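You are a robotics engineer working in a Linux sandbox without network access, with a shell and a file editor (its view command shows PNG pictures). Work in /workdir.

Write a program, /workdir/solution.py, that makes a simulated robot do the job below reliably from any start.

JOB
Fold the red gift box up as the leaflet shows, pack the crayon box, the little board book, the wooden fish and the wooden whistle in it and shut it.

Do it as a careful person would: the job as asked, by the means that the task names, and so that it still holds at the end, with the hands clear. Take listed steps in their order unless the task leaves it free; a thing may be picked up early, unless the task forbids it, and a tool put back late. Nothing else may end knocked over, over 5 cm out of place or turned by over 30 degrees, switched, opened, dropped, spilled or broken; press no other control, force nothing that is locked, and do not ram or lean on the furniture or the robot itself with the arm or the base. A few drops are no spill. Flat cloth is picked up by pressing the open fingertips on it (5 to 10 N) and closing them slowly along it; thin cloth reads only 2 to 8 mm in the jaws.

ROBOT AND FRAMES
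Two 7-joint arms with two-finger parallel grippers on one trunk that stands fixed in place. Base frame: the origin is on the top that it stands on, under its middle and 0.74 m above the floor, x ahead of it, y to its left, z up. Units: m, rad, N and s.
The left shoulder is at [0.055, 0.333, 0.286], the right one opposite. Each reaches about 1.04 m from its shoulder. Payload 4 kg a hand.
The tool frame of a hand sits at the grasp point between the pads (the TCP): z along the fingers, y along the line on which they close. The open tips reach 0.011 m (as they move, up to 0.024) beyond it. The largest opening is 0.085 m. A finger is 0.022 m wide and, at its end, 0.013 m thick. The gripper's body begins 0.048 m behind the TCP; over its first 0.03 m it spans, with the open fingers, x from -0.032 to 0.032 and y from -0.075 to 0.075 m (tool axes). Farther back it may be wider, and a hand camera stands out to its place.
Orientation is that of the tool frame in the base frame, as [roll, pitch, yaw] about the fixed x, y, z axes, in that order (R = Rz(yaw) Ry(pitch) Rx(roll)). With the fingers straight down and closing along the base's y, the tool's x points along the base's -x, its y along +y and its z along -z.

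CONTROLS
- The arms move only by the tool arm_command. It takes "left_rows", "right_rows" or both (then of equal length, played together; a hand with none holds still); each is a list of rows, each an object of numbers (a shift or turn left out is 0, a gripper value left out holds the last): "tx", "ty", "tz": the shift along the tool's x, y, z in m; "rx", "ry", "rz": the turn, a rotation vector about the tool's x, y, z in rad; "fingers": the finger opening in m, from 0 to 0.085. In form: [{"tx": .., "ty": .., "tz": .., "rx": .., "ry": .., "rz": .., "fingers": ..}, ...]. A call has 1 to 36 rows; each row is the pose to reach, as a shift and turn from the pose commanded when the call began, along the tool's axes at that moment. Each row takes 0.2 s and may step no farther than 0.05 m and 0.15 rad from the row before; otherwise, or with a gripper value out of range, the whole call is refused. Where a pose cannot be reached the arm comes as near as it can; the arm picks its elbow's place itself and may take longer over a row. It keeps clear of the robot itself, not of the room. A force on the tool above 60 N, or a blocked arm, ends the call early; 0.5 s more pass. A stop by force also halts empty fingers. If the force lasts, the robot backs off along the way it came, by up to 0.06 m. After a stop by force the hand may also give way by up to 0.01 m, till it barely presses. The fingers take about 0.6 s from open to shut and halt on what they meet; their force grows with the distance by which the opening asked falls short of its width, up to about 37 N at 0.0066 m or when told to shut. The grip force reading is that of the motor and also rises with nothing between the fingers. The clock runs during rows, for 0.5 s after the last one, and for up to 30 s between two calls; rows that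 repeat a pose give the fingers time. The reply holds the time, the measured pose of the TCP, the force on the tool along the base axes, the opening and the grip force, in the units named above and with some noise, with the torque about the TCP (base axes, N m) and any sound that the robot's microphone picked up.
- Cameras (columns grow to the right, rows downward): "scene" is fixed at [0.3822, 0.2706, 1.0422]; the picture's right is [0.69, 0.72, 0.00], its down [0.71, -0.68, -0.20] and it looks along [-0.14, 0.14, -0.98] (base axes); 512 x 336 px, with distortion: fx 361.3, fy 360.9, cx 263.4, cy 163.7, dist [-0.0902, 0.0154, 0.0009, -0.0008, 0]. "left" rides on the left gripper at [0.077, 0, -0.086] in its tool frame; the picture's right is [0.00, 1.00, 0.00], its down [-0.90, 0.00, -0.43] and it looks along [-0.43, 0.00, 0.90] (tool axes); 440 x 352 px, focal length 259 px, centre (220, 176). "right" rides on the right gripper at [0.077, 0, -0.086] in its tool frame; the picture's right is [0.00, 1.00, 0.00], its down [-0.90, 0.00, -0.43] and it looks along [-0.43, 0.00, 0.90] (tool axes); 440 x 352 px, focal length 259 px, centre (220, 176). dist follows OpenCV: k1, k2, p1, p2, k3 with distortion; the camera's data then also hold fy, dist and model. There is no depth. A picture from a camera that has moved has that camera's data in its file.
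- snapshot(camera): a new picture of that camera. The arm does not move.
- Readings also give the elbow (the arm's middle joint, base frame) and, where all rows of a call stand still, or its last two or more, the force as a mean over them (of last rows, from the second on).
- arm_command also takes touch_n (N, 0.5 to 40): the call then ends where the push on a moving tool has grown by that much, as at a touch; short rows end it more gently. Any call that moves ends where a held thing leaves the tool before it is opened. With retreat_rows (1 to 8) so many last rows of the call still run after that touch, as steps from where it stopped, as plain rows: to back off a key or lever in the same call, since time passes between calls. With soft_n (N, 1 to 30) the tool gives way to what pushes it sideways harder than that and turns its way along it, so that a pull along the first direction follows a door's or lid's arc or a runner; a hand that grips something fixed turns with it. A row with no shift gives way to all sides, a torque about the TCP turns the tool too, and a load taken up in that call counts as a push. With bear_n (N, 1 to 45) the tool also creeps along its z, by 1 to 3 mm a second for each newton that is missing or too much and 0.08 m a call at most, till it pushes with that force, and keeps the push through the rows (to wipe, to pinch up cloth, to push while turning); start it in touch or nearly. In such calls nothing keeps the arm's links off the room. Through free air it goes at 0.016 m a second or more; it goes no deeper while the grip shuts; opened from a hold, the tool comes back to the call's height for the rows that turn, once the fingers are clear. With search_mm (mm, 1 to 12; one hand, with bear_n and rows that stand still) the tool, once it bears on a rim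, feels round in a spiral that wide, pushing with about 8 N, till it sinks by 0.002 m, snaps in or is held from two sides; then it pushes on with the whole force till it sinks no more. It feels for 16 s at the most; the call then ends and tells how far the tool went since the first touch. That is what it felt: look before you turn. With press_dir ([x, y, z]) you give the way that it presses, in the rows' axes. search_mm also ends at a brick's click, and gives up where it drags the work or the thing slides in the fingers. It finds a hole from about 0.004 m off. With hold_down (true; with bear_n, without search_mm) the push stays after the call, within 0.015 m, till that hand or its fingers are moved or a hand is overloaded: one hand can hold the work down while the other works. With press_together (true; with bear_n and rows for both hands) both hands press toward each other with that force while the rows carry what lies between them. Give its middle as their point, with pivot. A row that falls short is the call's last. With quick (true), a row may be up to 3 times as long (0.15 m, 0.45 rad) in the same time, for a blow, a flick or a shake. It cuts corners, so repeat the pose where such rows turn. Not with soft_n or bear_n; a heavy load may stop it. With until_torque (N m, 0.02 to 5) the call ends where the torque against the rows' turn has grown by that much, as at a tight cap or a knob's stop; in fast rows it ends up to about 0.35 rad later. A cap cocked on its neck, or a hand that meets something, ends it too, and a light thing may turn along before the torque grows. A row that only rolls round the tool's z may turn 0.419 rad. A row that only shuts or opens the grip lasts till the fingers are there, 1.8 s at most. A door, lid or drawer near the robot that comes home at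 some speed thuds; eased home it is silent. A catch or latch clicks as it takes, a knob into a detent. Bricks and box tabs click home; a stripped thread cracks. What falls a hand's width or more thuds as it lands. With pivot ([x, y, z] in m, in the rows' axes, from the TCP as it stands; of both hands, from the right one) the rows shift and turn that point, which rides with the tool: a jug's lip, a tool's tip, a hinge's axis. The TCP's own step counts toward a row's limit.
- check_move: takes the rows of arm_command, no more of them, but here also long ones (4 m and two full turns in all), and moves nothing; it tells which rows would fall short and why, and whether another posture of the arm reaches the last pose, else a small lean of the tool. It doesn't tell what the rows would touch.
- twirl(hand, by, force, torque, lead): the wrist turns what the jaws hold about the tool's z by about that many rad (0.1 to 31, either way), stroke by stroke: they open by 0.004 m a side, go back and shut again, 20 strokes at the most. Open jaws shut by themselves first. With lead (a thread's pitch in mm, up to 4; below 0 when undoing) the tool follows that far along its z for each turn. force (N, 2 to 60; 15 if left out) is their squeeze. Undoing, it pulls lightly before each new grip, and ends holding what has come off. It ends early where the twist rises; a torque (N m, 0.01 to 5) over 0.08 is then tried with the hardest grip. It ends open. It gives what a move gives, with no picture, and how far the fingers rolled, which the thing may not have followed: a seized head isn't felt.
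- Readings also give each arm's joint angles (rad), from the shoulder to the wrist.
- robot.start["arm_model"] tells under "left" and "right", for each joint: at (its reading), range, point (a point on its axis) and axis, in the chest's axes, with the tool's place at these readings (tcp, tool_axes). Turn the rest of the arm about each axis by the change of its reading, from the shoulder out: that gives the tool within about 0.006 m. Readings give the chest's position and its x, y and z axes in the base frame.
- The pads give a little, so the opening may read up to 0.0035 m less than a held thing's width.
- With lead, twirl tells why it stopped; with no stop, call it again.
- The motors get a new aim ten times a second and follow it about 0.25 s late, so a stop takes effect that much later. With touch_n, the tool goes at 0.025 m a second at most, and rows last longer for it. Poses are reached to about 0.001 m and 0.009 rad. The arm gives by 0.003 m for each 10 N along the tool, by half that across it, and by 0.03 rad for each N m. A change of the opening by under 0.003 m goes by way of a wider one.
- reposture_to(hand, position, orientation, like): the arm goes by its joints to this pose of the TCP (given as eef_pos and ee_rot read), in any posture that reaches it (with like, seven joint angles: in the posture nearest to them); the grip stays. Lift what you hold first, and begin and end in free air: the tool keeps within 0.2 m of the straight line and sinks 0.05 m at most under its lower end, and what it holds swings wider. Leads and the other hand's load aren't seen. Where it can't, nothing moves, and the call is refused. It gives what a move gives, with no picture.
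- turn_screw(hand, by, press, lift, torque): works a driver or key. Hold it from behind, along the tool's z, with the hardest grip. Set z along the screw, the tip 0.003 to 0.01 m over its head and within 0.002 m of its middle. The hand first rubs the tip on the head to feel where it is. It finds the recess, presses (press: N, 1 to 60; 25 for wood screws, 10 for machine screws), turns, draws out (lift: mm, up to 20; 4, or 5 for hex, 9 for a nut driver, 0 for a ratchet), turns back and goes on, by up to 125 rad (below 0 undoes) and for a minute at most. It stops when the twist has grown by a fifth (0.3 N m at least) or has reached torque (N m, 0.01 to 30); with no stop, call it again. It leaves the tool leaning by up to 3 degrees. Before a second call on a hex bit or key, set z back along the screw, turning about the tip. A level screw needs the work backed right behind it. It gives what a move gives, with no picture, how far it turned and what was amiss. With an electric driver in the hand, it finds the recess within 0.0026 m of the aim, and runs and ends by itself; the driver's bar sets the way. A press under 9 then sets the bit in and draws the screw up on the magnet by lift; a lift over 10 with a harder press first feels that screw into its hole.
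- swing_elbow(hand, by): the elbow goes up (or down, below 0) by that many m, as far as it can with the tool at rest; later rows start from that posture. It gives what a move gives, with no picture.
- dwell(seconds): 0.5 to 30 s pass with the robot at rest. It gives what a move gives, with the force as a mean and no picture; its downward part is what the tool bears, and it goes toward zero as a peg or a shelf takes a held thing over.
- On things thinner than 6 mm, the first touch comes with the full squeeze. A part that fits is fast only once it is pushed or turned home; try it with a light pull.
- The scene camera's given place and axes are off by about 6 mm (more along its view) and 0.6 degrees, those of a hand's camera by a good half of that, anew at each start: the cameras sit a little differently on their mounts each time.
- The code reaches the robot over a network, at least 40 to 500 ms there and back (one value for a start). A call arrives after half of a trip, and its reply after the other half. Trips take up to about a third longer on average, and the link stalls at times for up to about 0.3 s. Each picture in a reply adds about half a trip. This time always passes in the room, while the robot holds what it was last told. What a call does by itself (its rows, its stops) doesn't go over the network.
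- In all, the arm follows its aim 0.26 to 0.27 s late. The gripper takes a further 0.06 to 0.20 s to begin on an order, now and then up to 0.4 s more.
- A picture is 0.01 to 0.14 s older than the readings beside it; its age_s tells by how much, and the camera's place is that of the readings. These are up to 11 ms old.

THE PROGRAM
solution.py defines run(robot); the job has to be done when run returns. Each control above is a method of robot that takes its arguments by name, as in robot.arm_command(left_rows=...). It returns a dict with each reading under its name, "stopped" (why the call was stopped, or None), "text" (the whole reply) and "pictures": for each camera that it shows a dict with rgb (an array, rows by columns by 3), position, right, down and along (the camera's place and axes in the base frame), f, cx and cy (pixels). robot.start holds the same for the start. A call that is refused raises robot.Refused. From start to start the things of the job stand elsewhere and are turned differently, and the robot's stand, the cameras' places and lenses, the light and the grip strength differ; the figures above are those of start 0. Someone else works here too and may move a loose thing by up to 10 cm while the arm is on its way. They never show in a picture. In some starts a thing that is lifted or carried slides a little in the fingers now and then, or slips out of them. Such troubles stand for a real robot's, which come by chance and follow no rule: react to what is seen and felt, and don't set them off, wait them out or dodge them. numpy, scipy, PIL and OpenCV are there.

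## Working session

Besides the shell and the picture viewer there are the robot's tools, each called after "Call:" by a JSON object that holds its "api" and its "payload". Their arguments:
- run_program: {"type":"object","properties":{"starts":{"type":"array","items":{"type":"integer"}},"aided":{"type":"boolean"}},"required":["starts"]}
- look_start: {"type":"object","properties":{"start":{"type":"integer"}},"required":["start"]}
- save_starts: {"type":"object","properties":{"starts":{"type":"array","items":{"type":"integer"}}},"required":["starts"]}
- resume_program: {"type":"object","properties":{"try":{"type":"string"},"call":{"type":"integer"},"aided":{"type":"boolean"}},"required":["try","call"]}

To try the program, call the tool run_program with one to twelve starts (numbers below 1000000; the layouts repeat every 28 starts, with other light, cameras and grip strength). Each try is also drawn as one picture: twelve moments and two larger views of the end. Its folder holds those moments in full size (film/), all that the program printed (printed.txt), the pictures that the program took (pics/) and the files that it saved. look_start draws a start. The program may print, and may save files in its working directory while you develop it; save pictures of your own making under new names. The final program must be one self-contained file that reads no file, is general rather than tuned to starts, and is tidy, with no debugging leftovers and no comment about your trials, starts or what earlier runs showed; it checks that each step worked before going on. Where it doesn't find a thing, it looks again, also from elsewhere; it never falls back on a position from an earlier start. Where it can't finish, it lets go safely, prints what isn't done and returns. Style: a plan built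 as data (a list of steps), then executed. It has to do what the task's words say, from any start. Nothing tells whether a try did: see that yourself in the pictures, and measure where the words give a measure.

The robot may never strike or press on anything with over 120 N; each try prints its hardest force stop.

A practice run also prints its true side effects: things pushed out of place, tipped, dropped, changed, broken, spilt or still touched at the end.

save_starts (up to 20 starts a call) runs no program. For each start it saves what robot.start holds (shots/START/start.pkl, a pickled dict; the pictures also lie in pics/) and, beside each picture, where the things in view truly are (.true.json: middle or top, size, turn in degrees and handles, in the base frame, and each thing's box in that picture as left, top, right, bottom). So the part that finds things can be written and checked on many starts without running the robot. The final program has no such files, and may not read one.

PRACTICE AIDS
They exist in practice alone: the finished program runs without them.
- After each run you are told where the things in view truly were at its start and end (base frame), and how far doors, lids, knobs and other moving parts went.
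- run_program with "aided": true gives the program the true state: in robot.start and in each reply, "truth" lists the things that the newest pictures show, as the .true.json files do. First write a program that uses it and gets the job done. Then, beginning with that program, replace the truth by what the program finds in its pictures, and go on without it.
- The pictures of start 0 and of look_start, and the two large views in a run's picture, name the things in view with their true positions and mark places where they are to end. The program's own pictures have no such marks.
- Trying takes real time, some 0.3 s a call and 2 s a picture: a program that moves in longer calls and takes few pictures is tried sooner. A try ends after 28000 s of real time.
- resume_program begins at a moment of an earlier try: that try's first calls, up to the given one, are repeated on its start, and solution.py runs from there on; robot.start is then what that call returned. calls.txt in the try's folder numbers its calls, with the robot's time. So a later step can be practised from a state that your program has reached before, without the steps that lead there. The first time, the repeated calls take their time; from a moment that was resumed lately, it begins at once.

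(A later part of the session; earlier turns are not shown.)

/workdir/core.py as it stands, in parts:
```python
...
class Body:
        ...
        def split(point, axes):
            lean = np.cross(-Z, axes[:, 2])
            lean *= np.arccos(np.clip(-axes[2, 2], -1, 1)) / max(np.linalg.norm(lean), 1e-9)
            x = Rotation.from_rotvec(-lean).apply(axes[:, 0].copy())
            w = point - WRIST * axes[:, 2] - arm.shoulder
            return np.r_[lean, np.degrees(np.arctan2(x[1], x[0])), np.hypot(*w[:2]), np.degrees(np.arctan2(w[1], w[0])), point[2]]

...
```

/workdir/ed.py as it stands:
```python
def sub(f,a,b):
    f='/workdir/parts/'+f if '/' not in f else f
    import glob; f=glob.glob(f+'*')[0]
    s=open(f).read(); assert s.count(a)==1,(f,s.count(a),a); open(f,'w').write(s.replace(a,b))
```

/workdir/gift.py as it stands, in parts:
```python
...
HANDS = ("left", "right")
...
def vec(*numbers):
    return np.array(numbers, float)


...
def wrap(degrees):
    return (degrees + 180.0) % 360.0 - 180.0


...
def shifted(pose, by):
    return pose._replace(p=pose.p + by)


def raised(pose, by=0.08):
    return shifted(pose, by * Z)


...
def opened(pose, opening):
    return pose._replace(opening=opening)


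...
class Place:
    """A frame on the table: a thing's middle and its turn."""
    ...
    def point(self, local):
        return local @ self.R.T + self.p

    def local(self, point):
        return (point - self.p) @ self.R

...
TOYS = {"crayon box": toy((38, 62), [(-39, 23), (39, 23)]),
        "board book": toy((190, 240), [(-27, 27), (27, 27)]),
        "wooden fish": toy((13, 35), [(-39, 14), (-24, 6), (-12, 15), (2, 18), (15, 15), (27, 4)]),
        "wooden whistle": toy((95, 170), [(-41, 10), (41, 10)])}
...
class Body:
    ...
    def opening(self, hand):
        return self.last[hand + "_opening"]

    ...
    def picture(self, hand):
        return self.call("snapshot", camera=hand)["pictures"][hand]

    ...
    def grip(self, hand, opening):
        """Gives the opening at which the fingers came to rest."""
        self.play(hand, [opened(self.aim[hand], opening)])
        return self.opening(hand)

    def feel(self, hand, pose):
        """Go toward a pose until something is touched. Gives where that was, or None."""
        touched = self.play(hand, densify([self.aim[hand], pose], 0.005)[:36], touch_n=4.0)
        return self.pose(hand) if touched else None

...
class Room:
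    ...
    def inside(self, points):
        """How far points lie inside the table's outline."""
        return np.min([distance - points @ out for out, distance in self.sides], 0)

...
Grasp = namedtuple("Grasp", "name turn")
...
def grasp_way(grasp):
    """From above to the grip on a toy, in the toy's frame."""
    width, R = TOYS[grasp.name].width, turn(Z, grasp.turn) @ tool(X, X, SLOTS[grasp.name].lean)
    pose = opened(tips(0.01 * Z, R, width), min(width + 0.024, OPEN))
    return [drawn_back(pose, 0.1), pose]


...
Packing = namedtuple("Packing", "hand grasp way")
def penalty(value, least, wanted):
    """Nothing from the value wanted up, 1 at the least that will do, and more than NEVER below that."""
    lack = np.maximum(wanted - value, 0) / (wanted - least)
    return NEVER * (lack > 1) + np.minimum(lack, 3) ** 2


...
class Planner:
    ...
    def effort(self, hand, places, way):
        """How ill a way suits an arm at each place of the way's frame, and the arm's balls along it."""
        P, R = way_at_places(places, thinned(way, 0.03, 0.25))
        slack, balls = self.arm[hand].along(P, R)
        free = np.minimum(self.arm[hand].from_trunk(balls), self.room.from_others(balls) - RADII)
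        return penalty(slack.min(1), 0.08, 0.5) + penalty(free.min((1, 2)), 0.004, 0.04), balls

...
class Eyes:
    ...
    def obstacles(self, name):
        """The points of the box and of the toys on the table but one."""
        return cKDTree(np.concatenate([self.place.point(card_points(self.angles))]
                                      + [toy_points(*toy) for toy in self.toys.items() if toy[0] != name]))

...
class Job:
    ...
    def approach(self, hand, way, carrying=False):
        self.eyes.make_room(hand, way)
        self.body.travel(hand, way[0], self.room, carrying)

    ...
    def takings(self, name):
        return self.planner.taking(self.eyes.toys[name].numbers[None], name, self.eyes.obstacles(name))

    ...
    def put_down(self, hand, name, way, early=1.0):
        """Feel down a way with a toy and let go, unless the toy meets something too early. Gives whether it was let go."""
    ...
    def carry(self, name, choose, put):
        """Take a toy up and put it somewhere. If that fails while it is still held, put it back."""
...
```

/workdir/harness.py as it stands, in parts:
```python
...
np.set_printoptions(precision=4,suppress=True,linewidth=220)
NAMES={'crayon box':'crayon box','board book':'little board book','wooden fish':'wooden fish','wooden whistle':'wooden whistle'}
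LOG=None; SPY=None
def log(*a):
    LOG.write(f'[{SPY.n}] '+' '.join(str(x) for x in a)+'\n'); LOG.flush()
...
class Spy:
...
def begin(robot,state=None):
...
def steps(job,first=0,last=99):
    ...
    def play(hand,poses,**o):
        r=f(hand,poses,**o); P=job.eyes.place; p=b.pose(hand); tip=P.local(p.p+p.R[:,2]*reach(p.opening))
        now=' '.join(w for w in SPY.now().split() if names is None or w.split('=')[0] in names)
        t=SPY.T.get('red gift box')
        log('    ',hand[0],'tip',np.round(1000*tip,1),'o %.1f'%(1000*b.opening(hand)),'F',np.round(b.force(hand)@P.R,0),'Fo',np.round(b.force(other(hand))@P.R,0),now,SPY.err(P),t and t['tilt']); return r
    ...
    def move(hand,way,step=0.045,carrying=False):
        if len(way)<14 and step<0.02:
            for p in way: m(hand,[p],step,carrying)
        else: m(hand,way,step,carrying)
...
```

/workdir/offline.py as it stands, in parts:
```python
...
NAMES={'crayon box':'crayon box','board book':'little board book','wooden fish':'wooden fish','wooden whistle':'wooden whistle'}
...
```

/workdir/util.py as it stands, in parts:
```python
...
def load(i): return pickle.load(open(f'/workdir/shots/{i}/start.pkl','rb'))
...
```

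View /workdir/v/a.png

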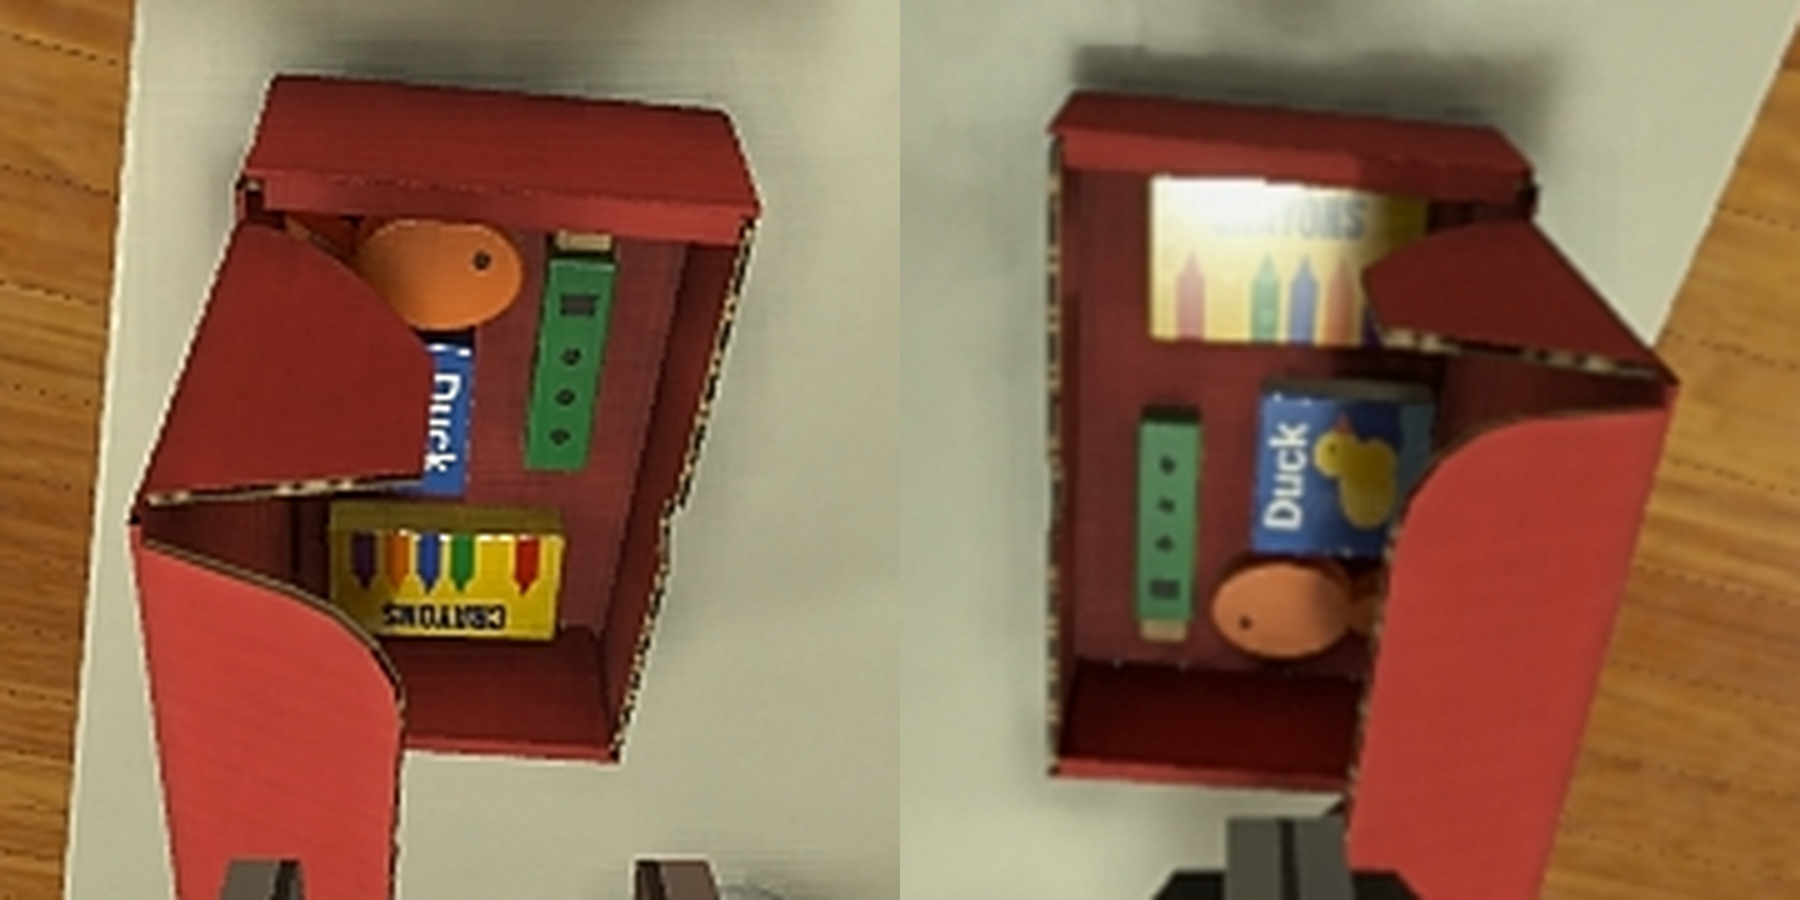

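```bash
cd /workdir; python - <<'E'
from offline import *
import gzip,pickle,json
for run in ('079_start81','079_start49'):
  for k in (10,11,12,13):
    d,room,aim,n,T=pickle.load(gzip.open(f'runs/{run}/state_{k}.pkl','rb'))
    b=T['red gift box']; y=b['yaw']
    if abs(wrap(y-d['place'].numbers[2]))>90: y+=180
    P=Place(*b['centre'][:2],y)
    print(run,k,[(m.split()[-1],np.round(1000*P.local(vec(*T[m]['centre']))).tolist(),round(wrap(T[m]['yaw']-y))) for m in NAMES.values()])
print(T['wooden fish'],T['crayon box'])
# back-project
P=Place(0.2556,0.0644,-79.94)
for n,box,pts in (('679_right',(130,40),[(440,220),(440,330),(330,620),(555,640),(335,532),(565,535)]),('681_left',(150,40),[(1285-900,657),(1285-900,562),(1150-900,178),(1150-900,340)])):
    c=json.load(open(f'runs/079_start81/pics/{n}.json'))
    for x,y in pts:
        x=box[0]+x/5; y=box[1]+y/5
        d=vec(*c['along'])+(x-c['cx'])/c['f']*vec(*c['right'])+(y-c['cy'])/c['f']*vec(*c['down']); o=vec(*c['position'])
        print(n,np.round(1000*P.local(o+d*(0.02-o[2])/d[2])))
E
```

```text
079_start81 10 [('box', [-60.0, 4.0, 12.0], 92), ('book', [6.0, 28.0, 12.0], -179), ('fish', [54.0, 24.0, 12.0], -88), ('whistle', [32.0, -27.0, 12.0], 0)]
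079_start81 11 [('box', [-61.0, 4.0, 12.0], 92), ('book', [5.0, 28.0, 12.0], -179), ('fish', [54.0, 24.0, 12.0], -88), ('whistle', [31.0, -26.0, 12.0], 0)]
079_start81 12 [('box', [-61.0, 4.0, 12.0], 92), ('book', [5.0, 27.0, 12.0], -179), ('fish', [54.0, 23.0, 12.0], -89), ('whistle', [31.0, -26.0, 12.0], 0)]
079_start81 13 [('box', [-60.0, 4.0, 12.0], 93), ('book', [5.0, 28.0, 12.0], -178), ('fish', [55.0, 23.0, 12.0], -88), ('whistle', [32.0, -27.0, 12.0], 1)]
079_start49 10 [('box', [-48.0, 3.0, 12.0], 90), ('book', [4.0, 26.0, 12.0], 1), ('fish', [57.0, 20.0, 12.0], -95), ('whistle', [28.0, -31.0, 12.0], -180)]
079_start49 11 [('box', [-49.0, 5.0, 12.0], 90), ('book', [5.0, 27.0, 12.0], 1), ('fish', [57.0, 21.0, 12.0], -95), ('whistle', [28.0, -30.0, 12.0], -180)]
079_start49 12 [('box', [-49.0, 3.0, 12.0], 90), ('book', [4.0, 27.0, 12.0], 2), ('fish', [58.0, 20.0, 12.0], -96), ('whistle', [28.0, -29.0, 12.0], -179)]
079_start49 13 [('box', [-49.0, 3.0, 12.0], 91), ('book', [4.0, 27.0, 12.0], 2), ('fish', [58.0, 20.0, 12.0], -95), ('whistle', [28.0, -30.0, 12.0], -179)]
{'name': 'wooden fish', 'centre': [0.222, 0.041, 0.012], 'size': [0.066, 0.036, 0.017], 'yaw': 97.0, 'tilt': 0, 'foot_top_z': [0.003, 0.02]} {'name': 'crayon box', 'centre': [0.323, 0.08, 0.012], 'size': [0.078, 0.046, 0.017], 'yaw': -77.0, 'tilt': 0, 'foot_top_z': [0.003, 0.02]}
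679_right [65.  9. 20.]
679_right [32.  6. 20.]
679_right [-85.  36.  20.]
679_right [-88. -44.  20.]
679_right [-45.  35.  20.]
679_right [-40. -41.  20.]
681_left [71. 19. 20.]
681_left [35. 15. 20.]
681_left [-82. -34.  20.]
681_left [-36. -32.  20.]
```

```bash
cd /workdir; cat > t12.py <<'E'
from offline import *
import gzip,pickle,json,sys,os
for run in sys.argv[1:]:
  out=[]
  for k in (7,8,9,10,13):
    if not os.path.exists(f'runs/{run}/state_{k}.pkl'): continue
    d,room,aim,n,T=pickle.load(gzip.open(f'runs/{run}/state_{k}.pkl','rb'))
    b=T['red gift box']; y=b['yaw']
    if abs(wrap(y-d['place'].numbers[2]))>90: y+=180
    P=Place(*b['centre'][:2],y)
    out.append(f'{k}: '+' '.join('%s%d,%d'%(m.split()[-1][:2],*np.round(1000*P.local(vec(*T[m]['centre'])))[:2]) for m in list(NAMES.values())[:k-6]))
  print(run[-5:],' | '.join(out))
E
python t12.py $(ls runs | grep "^067\|^079\|^065\|^064"); R=runs/079_start81; awk -F'[][]' '$2>=368 && $2<=466' $R/trace.txt | cut -c1-130 | awk '$5<130'
```

```text
art58 7: bo-50,4 | 8: bo-50,4 bo5,20 | 9: bo-50,5 bo5,20 fi54,22 | 10: bo-51,5 bo5,25 fi55,21 wh26,-28 | 13: bo-51,5 bo4,24 fi54,23 wh25,-28
art60 7: bo-49,4 | 8: bo-59,3 bo8,19 | 9: bo-59,2 bo7,19 fi56,19 | 10: bo-59,2 bo6,24 fi56,19 wh27,-28 | 13: bo-59,3 bo6,24 fi57,19 wh27,-27
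art62 7: bo-50,2 | 8: bo-56,1 bo11,15 | 9: bo-57,1 bo10,15 fi55,21
art64 7: bo-50,5 | 8: bo-50,5 bo7,20 | 9: bo-50,5 bo6,19 fi56,21 | 10: bo-51,5 bo6,21 fi56,21 wh26,-28 | 13: bo-50,6 bo8,21 fi58,20 wh28,-28
art69 7: bo-49,7 | 8: bo-50,7 bo6,21 | 9: bo-49,7 bo6,19 fi-36,4 | 10: bo-50,7 bo4,26 fi-36,3 wh24,-29 | 13: bo-49,8 bo4,28 fi-36,5 wh24,-27
art72 7: bo-49,2 | 8: bo-49,2 bo5,19 | 9: bo-50,3 bo5,19 fi56,23 | 10: bo-50,3 bo4,29 fi56,21 wh25,-29 | 13: bo-51,2 bo3,29 fi55,21 wh25,-29
art74 7: bo-51,4 | 8: bo-50,4 bo5,24 | 9: bo-51,3 bo4,23 fi54,24 | 10: bo-50,2 bo4,24 fi55,23 wh28,-28 | 13: bo-51,3 bo2,25 fi54,24 wh28,-27
art78 7: bo-50,4
art58 
art74 
art62 7: bo-49,6 | 8: bo-50,5 bo7,22 | 9: bo-51,6 bo6,22 fi56,18 | 10: bo-50,6 bo6,24 fi55,19 wh27,-29 | 13: bo-50,5 bo6,25 fi58,17 wh27,-29
art73 7: bo-51,5 | 8: bo-50,4 bo6,21 | 9: bo-50,4 bo5,22 fi55,22 | 10: bo-50,4 bo6,23 fi56,22 wh26,-27 | 13: bo-50,5 bo5,23 fi56,22 wh25,-26
art78 7: bo-50,1 | 8: bo-50,1 bo4,19 | 9: bo-51,2 bo3,19 fi55,19 | 10: bo-50,2 bo4,27 fi56,19 wh27,-29 | 13: bo-51,2 bo3,27 fi56,19 wh27,-29
art81 
art87 7: bo-50,7 | 8: bo-50,7 bo8,21 | 9: bo-51,6 bo8,20 fi55,23 | 10: bo-51,7 bo7,22 fi54,23 wh30,-29 | 13: bo-52,5 bo6,22 fi54,23 wh30,-29
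art49 7: bo-49,3 | 8: bo-49,3 bo6,18 | 9: bo-49,3 bo6,17 fi57,21 | 10: bo-48,3 bo4,26 fi57,20 wh28,-31 | 13: bo-49,3 bo4,27 fi58,20 wh28,-30
art51 7: bo-49,2 | 8: bo-56,2 bo9,20 | 9: bo-55,2 bo10,20 fi-39,2 | 10: bo-55,0 bo9,21 fi-38,1 wh26,-28 | 13: bo-55,0 bo9,21 fi-38,6 wh26,-29
art81 7: bo-50,4 | 8: bo-60,3 bo7,22 | 9: bo-60,3 bo6,21 fi55,24 | 10: bo-60,4 bo6,28 fi54,24 wh32,-27 | 13: bo-60,4 bo5,28 fi55,23 wh32,-27
art82 
art90 7: bo-49,4 | 8: bo-61,1 bo9,22 | 9: bo-60,1 bo8,23 fi57,19 | 10: bo-61,2 bo8,22 fi56,17 wh28,-30 | 13: bo-60,1 bo9,22 fi59,18 wh29,-30
[373] l -34 -59 88 o33.8 F(0 0 0) Fo(0 0 0)   0.8 -0.2 0.4
[374] l -36 -61 32 o33.8 F(0 -1 0) Fo(-1 0 0)   0.8 -0.2 0.4
[375] l -36 -61 31 o3.3 F(0 0 0) Fo(0 0 0)   0.8 1.8 0.4
[376] l -53 -94 33 o3.3 F(1 0 -1) Fo(0 1 0)   -17.6 47.7 20.4
[377] l -35 -59 34 o3.3 F(0 0 0) Fo(0 -1 -1)   -0.5 0.7 0.4
[378] l -36 -59 35 o34.1 F(-1 0 0) Fo(0 0 0)   -0.5 0.7 0.4
[388] r 135 -330 111 o77.9 F(0 1 0) Fo(1 0 0)   0.8 2.0 0.4
[389] r 136 -330 114 o77.9 F(0 0 1) Fo(0 0 0)   0.8 2.0 0.4
[391] r 149 -341 45 o77.9 F(0 0 0) Fo(0 0 0)   0.8 2.0 0.4
[392] r 152 -350 16 o77.9 F(0 0 0) Fo(0 0 0)   0.8 2.0 0.4
[393] r 152 -351 10 o53.9 F(1 1 2) Fo(0 0 0)   0.8 2.0 0.4
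[394] r 138 -329 108 o53.9 F(0 0 0) Fo(1 0 0)   0.8 2.0 0.4
[395] r 5 18 104 o53.9 F(-1 0 0) Fo(0 -1 1)   0.8 2.0 0.4
[398] r 4 20 104 o53.9 F(0 0 -1) Fo(0 0 -1)   0.8 2.0 0.4
[399] r 6 19 19 o53.9 F(0 0 1) Fo(0 1 0)   0.8 2.0 0.4 STOP
[400] r 7 19 20 o60.0 F(1 1 1) Fo(-1 0 -1)   0.8 2.0 0.4
[401] r 3 21 104 o60.0 F(-1 1 -1) Fo(0 0 0)   0.8 2.0 0.4
[412] r 99 -231 95 o0.0 F(0 0 -1) Fo(0 0 0)   0.8 3.3 0.4
[413] r 101 -234 98 o0.0 F(0 0 0) Fo(-1 0 0)   0.8 3.3 0.4
[414] r 101 -219 43 o0.0 F(1 0 0) Fo(0 0 0)   0.8 3.3 0.4
[415] r 105 -221 19 o0.0 F(0 1 1) Fo(-1 0 0)   0.8 3.3 0.4 STOP
[416] r 105 -221 19 o0.0 F(-1 2 5) Fo(0 0 1)   0.8 3.3 0.4
[417] r 118 -196 19 o0.0 F(-2 -1 4) Fo(0 0 0)   0.8 3.3 0.4
[418] r 117 -208 94 o0.0 F(0 0 0) Fo(0 0 1)   0.8 3.3 0.4
[424] r 110 -234 105 o59.9 F(0 1 0) Fo(1 0 0)   0.8 3.3 0.4
[425] r 107 -234 112 o59.9 F(0 0 0) Fo(0 0 0)   0.8 3.3 0.4
[427] r 114 -213 44 o60.3 F(0 0 0) Fo(0 -2 0)   0.8 3.3 0.4
[428] r 115 -207 14 o59.7 F(0 -1 0) Fo(-1 0 0)   0.8 3.3 0.4
[429] r 115 -206 10 o36.0 F(0 0 1) Fo(0 0 0)   0.8 3.3 0.4
[430] r 115 -230 109 o36.0 F(0 0 1) Fo(0 0 0)   0.8 3.3 0.4
[431] r 58 16 99 o36.0 F(0 0 0) Fo(1 1 0)   0.8 3.3 0.4
[433] r 56 17 105 o36.0 F(-1 1 0) Fo(0 0 1)   0.8 3.3 0.4
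[435] r 57 15 104 o36.0 F(1 0 0) Fo(0 0 1)   0.8 3.3 0.4
[436] r 56 15 23 o36.0 F(-1 0 1) Fo(-1 -1 0)   0.8 3.3 0.4 STOP
[437] r 57 15 24 o41.6 F(1 -1 0) Fo(0 1 0)   -4.6 3.5 0.4
[438] r 57 16 105 o41.6 F(0 0 0) Fo(0 0 0)   -4.6 3.5 0.4
[448] r 20 -256 114 o44.5 F(0 -1 -1) Fo(1 0 0)   0.9 2.8 0.3
[450] r 18 -262 44 o44.5 F(0 -1 0) Fo(0 -1 0)   0.9 2.8 0.3
[451] r 24 -258 10 o44.5 F(0 0 0) Fo(0 1 0)   0.9 2.8 0.3
[452] r 24 -259 8 o20.0 F(0 0 1) Fo(-1 -1 0)   0.9 2.8 0.3
[453] r 18 -258 109 o20.0 F(0 0 -1) Fo(0 1 1)   0.9 2.8 0.3
[454] r 29 -29 105 o20.0 F(0 0 0) Fo(0 0 0)   0.9 2.8 0.3
[457] r 27 -30 103 o20.0 F(0 0 0) Fo(-1 0 0)   0.9 2.8 0.3
[458] r 29 -30 19 o20.0 F(0 0 0) Fo(1 0 0)   0.9 2.8 0.3
[459] r 29 -30 19 o26.2 F(0 -1 0) Fo(-1 0 0)   0.2 4.7 0.3
[460] r 25 -30 104 o26.2 F(0 0 1) Fo(0 -1 0)   0.2 4.7 0.3
```

```bash
cd /workdir
cat > solution.py <<'E'
import sys; sys.path.insert(0,'/workdir')
from harness import *
def run(robot):
    job,spy=begin(robot); steps(job,0,0); e=job.eyes; b=job.body; name='board book'; w=TOYS[name].width
    def true(n): t=spy.T[NAMES[n]]; return Place(*t['centre'][:2],t['yaw'])
    cr=true('crayon box'); opts=[]
    for s in (1,-1):
        for hand in HANDS:
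            for turn_ in (0,180):
                P=Place(*cr.point(s*(0.023+0.027+0.0105)*Y)[:2],cr.numbers[2]+turn_)
                for (h,g),c in job.takings(name).items():
                    if h==hand:
                        way=P.way(grasp_way(Grasp(name,0)))
                        opts.append((c[0]+job.planner.effort(hand,np.zeros((1,3)),way)[0][0]+penalty(e.obstacles(name).query(P.point(s*0.04*Y))[0],0.01,0.04)+penalty(e.room.inside(P.p),0.02,0.05),G.Packing(h,g,way)))
    best=min(opts,key=lambda o:o[0]); log(best[0])
    def put(hand,name,way):
        job.approach(hand,[opened(p,0.0) for p in way],carrying=True); b.move(hand,[opened(way[1],0.0)],0.01); b.picture(hand)
        pose=way[1]
        def rep(tag):
            c=true('crayon box'); loc=pose.R.T@(c.p-b.pose(hand).p); log(tag,'o %.1f'%(1000*b.opening(hand)),'gap %.1f'%(1000*(abs(loc[1])-0.023-0.027)),'force',b.last[hand+'_finger_force'],'t',b.last['time_s'])
        def again():
            b.grip(hand,0.0); c=true('crayon box'); loc=pose.R.T@(c.p-b.pose(hand).p)
            up=raised(opened(b.aim[hand],0.0),0.003); sh=pose.R[:,1]*np.sign(loc[1])*(abs(loc[1])-0.05-0.0105)
            b.move(hand,[up,shifted(up,sh),raised(shifted(up,sh),-0.001)]); b.move(hand,[b.aim[hand]._replace(p=b.aim[hand].p*(1,1,0)+(pose.p[2]+0.002)*Z)]); rep('  set')
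        again()
        for tag,seq in (('fast',[[.006]]),('rows',[[-.0066,-.0034,0,.0032]]),('calls',[[-.004],[.004]]),('rows2',[[-.0066,-.003,.0005,.006]]),('small',[[.0035]]))*3:
            for call in seq: b.play(hand,[opened(b.aim[hand],w+d) for d in call])
            rep(tag); again()
        b.grip(hand,w+0.006); b.move(hand,[raised(b.aim[hand],0.1)])
    job.carry(name,lambda t:(0,best[1]),put)
E
```

```text
(no output)
```

Call:
{"api": "run_program", "payload": {"starts": [49], "aided": true}}

```text
start 49: the program ran to its end; ended at 207 s after 116 calls; force stops 0; side effects: none; picture: runs/080_start49/film.png
truly, at the start (base frame, m): red gift box middle [0.236, 0.277, 0.002], turned 59.0 degrees; crayon box middle [0.268, 0.624, 0.009], turned -177.0 degrees; red gift box inside top [0.233, 0.279, 0.003], turned 59.0 degrees; little board book middle [0.083, 0.578, 0.009], turned 134.0 degrees; wooden fish middle [0.116, 0.718, 0.009], turned 72.0 degrees; wooden whistle middle [0.245, 0.742, 0.009], turned 169.0 degrees; red gift box left front ear middle [0.247, 0.128, 0.002], turned to -0.0 degrees (shut 90.0, open 0.0); red gift box front wall middle [0.311, 0.231, 0.002], turned to 0.0 degrees (shut 90.0, open 0.0); red gift box left wall top middle [0.152, 0.14, 0.002], turned to 0.0 degrees (shut 90.0, open 0.0); red gift box left outer wall middle [0.169, 0.168, 0.002], turned to -0.0 degrees (shut 90.0, open 0.0); red gift box left inner wall middle [0.135, 0.112, 0.002], turned to 0.0 degrees (shut 90.0, open 0.0); red gift box right front ear middle [0.374, 0.335, 0.002], turned to -0.0 degrees (shut 90.0, open 0.0); red gift box right lid wing middle [0.142, 0.462, 0.002], turned to 0.0 degrees (shut 90.0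, open 0.0); red gift box left back ear middle [0.099, 0.219, 0.002], turned to 0.0 degrees (shut 90.0, open 0.0)
truly, at the end (base frame, m): red gift box middle [0.236, 0.274, 0.002], turned 58.0 degrees; crayon box middle [0.277, 0.51, 0.009], turned -175.0 degrees; red gift box inside top [0.232, 0.276, 0.003], turned 58.0 degrees; little board book middle [0.272, 0.579, 0.009], turned 93.0 degrees; wooden fish middle [0.116, 0.718, 0.009], turned 72.0 degrees; wooden whistle middle [0.245, 0.744, 0.009], turned 173.0 degrees; red gift box right inner wall middle [0.338, 0.437, 0.002], turned to 0.0 degrees (shut 90.0, open 0.0); red gift box right back ear middle [0.226, 0.423, 0.002], turned to 0.0 degrees (shut 90.0, open 0.0); red gift box right wall top middle [0.321, 0.41, 0.002], turned to 0.0 degrees (shut 90.0, open 0.0); red gift box right lid wing middle [0.144, 0.46, 0.002], turned to 0.0 degrees (shut 90.0, open 0.0); red gift box right outer wall middle [0.304, 0.382, 0.002], turned to -0.0 degrees (shut 90.0, open 0.0); red gift box right front ear middle [0.374, 0.33, 0.002], turned to 0.0 degrees (shut 90.0, open 0.0); red gift box back wall middle [0.161, 0.321, 0.002], turned to -0.0 degrees (shut 90.0, open 0.0); red gift box lid middle [0.087, 0.367, 0.002], turned to 0.0 degrees (shut 90.0, open 0.0); red gift box tuck flap middle [0.017, 0.411, 0.002], turned to 0.0 degrees (shut 90.0, open 0.0); red gift box front wall middle [0.311, 0.227, 0.002], turned to 0.0 degrees (shut 90.0, open 0.0)
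truly, parts that move: red gift box left front ear turns from 90 (shut) to 0 (open) degrees: -0 at the start, -0 to -0 on the way, -0 at the end; red gift box front wall turns from 90 (shut) to 0 (open) degrees: 0 at the start, 0 to 0 on the way, 0 at the end; red gift box left wall top turns from 90 (shut) to 0 (open) degrees: 0 at the start, 0 to 0 on the way, 0 at the end; red gift box left outer wall turns from 90 (shut) to 0 (open) degrees: -0 at the start, -0 to -0 on the way, -0 at the end; red gift box left inner wall turns from 90 (shut) to 0 (open) degrees: 0 at the start, 0 to 0 on the way, 0 at the end; red gift box right front ear turns from 90 (shut) to 0 (open) degrees: -0 at the start, -0 to -0 on the way, 0 at the end; red gift box right lid wing turns from 90 (shut) to 0 (open) degrees: 0 at the start, 0 to 0 on the way, 0 at the end; red gift box left back ear turns from 90 (shut) to 0 (open) degrees: 0 at the start, 0 to 0 on the way, 0 at the end
```

```bash
cd /workdir; R=$(ls -d runs/*|tail -1); awk '/END 0/{f=1} f' $R/log.txt | cut -c1-150
```

```text
[39] END 0 True cpu 30 pics 14 t 90
[39] 0.9182247879715675
[41]   spot_toy board book [ 0.0818  0.5786 45.    ] err 0.4 -1.2 yaw -89 scores [0.67 0.74] 
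[44]   holds True 0.0539 
[51]   set o 53.9 gap 11.6 force 31.4 t 117.7
[52] fast o 59.7 gap 18.3 force 0.1 t 119.1
[55]   set o 54.1 gap 11.6 force 31.9 t 122.9
[56] rows o 57.3 gap 17.7 force 0.1 t 125.2
[59]   set o 54.0 gap 11.4 force 31.5 t 128.8
[61] calls o 58.3 gap 14.1 force 0.0 t 131.6
[64]   set o 54.0 gap 12.7 force 31.7 t 135.2
[65] rows2 o 60.4 gap 16.7 force 0.0 t 137.6
[68]   set o 54.1 gap 12.3 force 32.1 t 141.2
[69] small o 58.3 gap 17.5 force 0.0 t 143.0
[72]   set o 54.0 gap 12.1 force 31.2 t 146.6
[73] fast o 60.0 gap 18.0 force 0.0 t 148.3
[76]   set o 53.9 gap 12.1 force 31.4 t 151.9
[77] rows o 57.6 gap 18.8 force 0.0 t 154.0
[80]   set o 54.0 gap 12.3 force 31.9 t 157.6
[82] calls o 58.1 gap 16.5 force 0.1 t 160.4
[85]   set o 54.0 gap 12.2 force 31.8 t 164.0
[86] rows2 o 60.3 gap 19.1 force 0.1 t 166.1
[89]   set o 54.2 gap 12.1 force 31.7 t 169.7
[90] small o 58.3 gap 14.9 force 0.0 t 171.1
[93]   set o 54.0 gap 12.2 force 31.6 t 174.9
[94] fast o 60.0 gap 19.1 force 0.1 t 177.0
[97]   set o 54.0 gap 11.8 force 31.9 t 180.6
[98] rows o 57.8 gap 18.9 force 0.1 t 182.7
[101]   set o 54.0 gap 12.0 force 31.3 t 186.5
[103] calls o 58.3 gap 14.9 force 0.0 t 189.3
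[106]   set o 53.8 gap 12.1 force 32.2 t 193.1
[107] rows2 o 60.3 gap 19.2 force 0.0 t 195.4
[110]   set o 53.6 gap 12.0 force 31.3 t 199.0
[111] small o 58.0 gap 19.8 force 0.0 t 200.7
[114]   set o 54.0 gap 12.0 force 32.2 t 204.3
```

```bash
cd /workdir
python - <<'E'
from ed import sub
sub('7','''    """The ways from above the box to a toy just over its floor, where the knuckles still clear the walls."""''',
'''    """The ways from above the box to where a toy is let go: there the opening fingers just clear the packed toys."""''')
sub('7','''        pose = raised(Place(slot.u - middle[0], slot.v - middle[1], yaw - grasp.turn).pose(grasp_way(grasp)[1]), THICK + 0.006)
        ways.append([raised(pose, 0.085), pose])''','''        pose = Place(slot.u - middle[0], slot.v - middle[1], yaw - grasp.turn).pose(grasp_way(grasp)[1])
        ways.append([raised(pose, 0.094), raised(pose, THICK + 0.008 + 0.011 * sin(slot.lean))])''')
sub('7','''np.clip(slot.v, -0.012, 0.006) - slot.v, TOY_HEIGHT)
    return [shifts[best]] * int(room[best] > 0.001) + [on_top] * bool(packed)''','''np.clip(slot.v, -0.012, 0.006) - slot.v, TOY_HEIGHT - 0.007)
    return [shifts[best]] * int(room[best] > 0.001) + [on_top] if packed else [-0.006 * Z]''')
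sub('9a','touch = self.body.feel(hand, raised(pose, -0.002))','touch = self.body.feel(hand, pose)')
sub('9a','''        self.put_down(hand, name, way)

''','''        self.put_down(hand, name, [way[0], raised(way[1], -0.002)])

''')
sub('9a','''box.way([shifted(pose, shift) for pose in way]), 0.007):''','''box.way([shifted(way[0], shift * (1, 1, 0) + 0.01 * Z), shifted(way[1], shift)]), 0.0035):''')
E
cat runs/079_start82/log.txt | grep -v "fit q" | cut -c1-200; cat kinmock.py
```

```text
[0] STEP 0 find the things
[23]   spot_toy crayon box none scores [0.4  0.34] 
[23]   spot_toy board book [ 0.2256 -0.0794  6.    ] err 3.4 0.1 yaw 1 scores [0.61 0.68] 
[23]   spot_toy wooden fish [  0.2906  -0.3094 -18.    ] err -4.2 1.2 yaw 1 scores [0.72 0.8 ] 
[23]   spot_toy wooden whistle [ 0.3236 -0.0144 45.    ] err -1.6 -0.7 yaw 0 scores [0.63 0.71] 
[36]   survey [ 0.1603  0.1352 27.7113] err(u,v,yaw) -1.4 1.0 -0.3 sides [(-1, 0.637), (179, 0.063), (-91, 0.381)] (31s)
[36] END 0 True cpu 31 pics 14 t 89
[36] STEP 1 raise the front wall
[36]   destination 1.88 right 5 -> [ 0.1603  0.2352 27.7113] 
[53]   look [ 0.121  0.21  28.788] err(u,v,yaw) -0.6 0.2 -0.2 |  | T  
[53]   destination 1.96 right 3 -> [ 0.1714  0.2349 28.7882] 
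[71]   look [ 0.171  0.227 32.363] err(u,v,yaw) -1.1 -0.1 0.4 |  | T  
[71]   bring_box [ 0.1711  0.2273 32.363 ] right cost 2.02 lying 0.05 (9s)
[73]   check_box q=1.00 d=[ 0.8 -1. ] 0.0 err(u,v,yaw) -1.1 -0.1 0.4 
[85]   wait 25 rfe=-20 fw=143 lfe=-20 
[89]    STOP stopped in row 3 (left hand): the held thing left the tool; the commanded pose is now the measured one
[95]   look [ 0.171  0.227 32.259] err(u,v,yaw) -0.7 -0.4 0.3 | lfe=3 | T rfe=-8 fw=85 lfe=-8 
[95] END 1 True cpu 13 pics 21 t 273
[95] STEP 2 raise the back wall
[95]   destination 100.00  (6s)
[95]   destination 100.00  
[95] PRINT Could not raise the back wall: no place for the box suits the arms
[99]   look [ 0.17   0.227 32.225] err(u,v,yaw) -1.1 -0.3 0.2 |  | T  (6s)
[99]   destination 100.00  (5s)
[99]   destination 100.00  
[99] PRINT Could not raise the back wall: no place for the box suits the arms
[106]   look [ 0.17   0.227 32.223] err(u,v,yaw) -1.0 -0.2 0.2 |  | T  (6s)
[106]   destination 100.00  (6s)
[106]   destination 100.00  
[106] PRINT Could not raise the back wall: no place for the box suits the arms
[114]   look [ 0.17   0.227 32.208] err(u,v,yaw) -1.0 -0.4 0.2 |  | T  (5s)
[114]   destination 100.00  (7s)
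[114]   destination 100.00  
[114] PRINT Could not raise the back wall: no place for the box suits the arms
[115] END 2 False cpu 57 pics 27 t 385
from t6 import *
class B(Body):
    def __init__(s,arm,aim): s.arm=arm; s.aim=dict(aim); s.dice=np.random.default_rng(0); s.clicked=False
    def balls(s,h): return s.arm[h].along(*arrays([s.aim[h]]))[1][0]
    def pose(s,h): return s.aim[h]
    def raise_elbow(s,h): pass
    def move(s,h,way,*a,**k): s.aim[h]=way[-1]
    def travel(s,h,goal,room,carrying=False):
        t=time.time()
        try: Body.travel(s,h,goal,room,carrying); ok='ok'
        except Failed: ok='FAIL'; raise
        finally:
            bl=s.arm[h].along(*arrays([goal]))[1][0]
            if s.verbose: print('   travel',h,goal.p,'j0 %.0f'%np.degrees(s.arm[h].chart(goal)[4]),ok,'trunk %.3f(%d) gap %.3f room %.3f'%(s.arm[h].from_trunk(bl).min(),s.arm[h].from_trunk(bl).argmin(),gap(bl,s.balls(other(h))).min(),room.clearance(bl).min()),'%.1fs'%(time.time()-t))
    verbose=True
def mockjob(run,k,layout):
    d,rd,aim=load_state(run,k); s=load(layout); arm={h:Arm(s,h) for h in HANDS}
    job=Job.__new__(Job); job.body=B(arm,aim); job.eyes=e=Eyes(job.body); e.__dict__.update(d); e.room.__dict__.update(rd); job.room,job.planner=e.room,e.planner
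    e.photograph=lambda h: None
    return job
```

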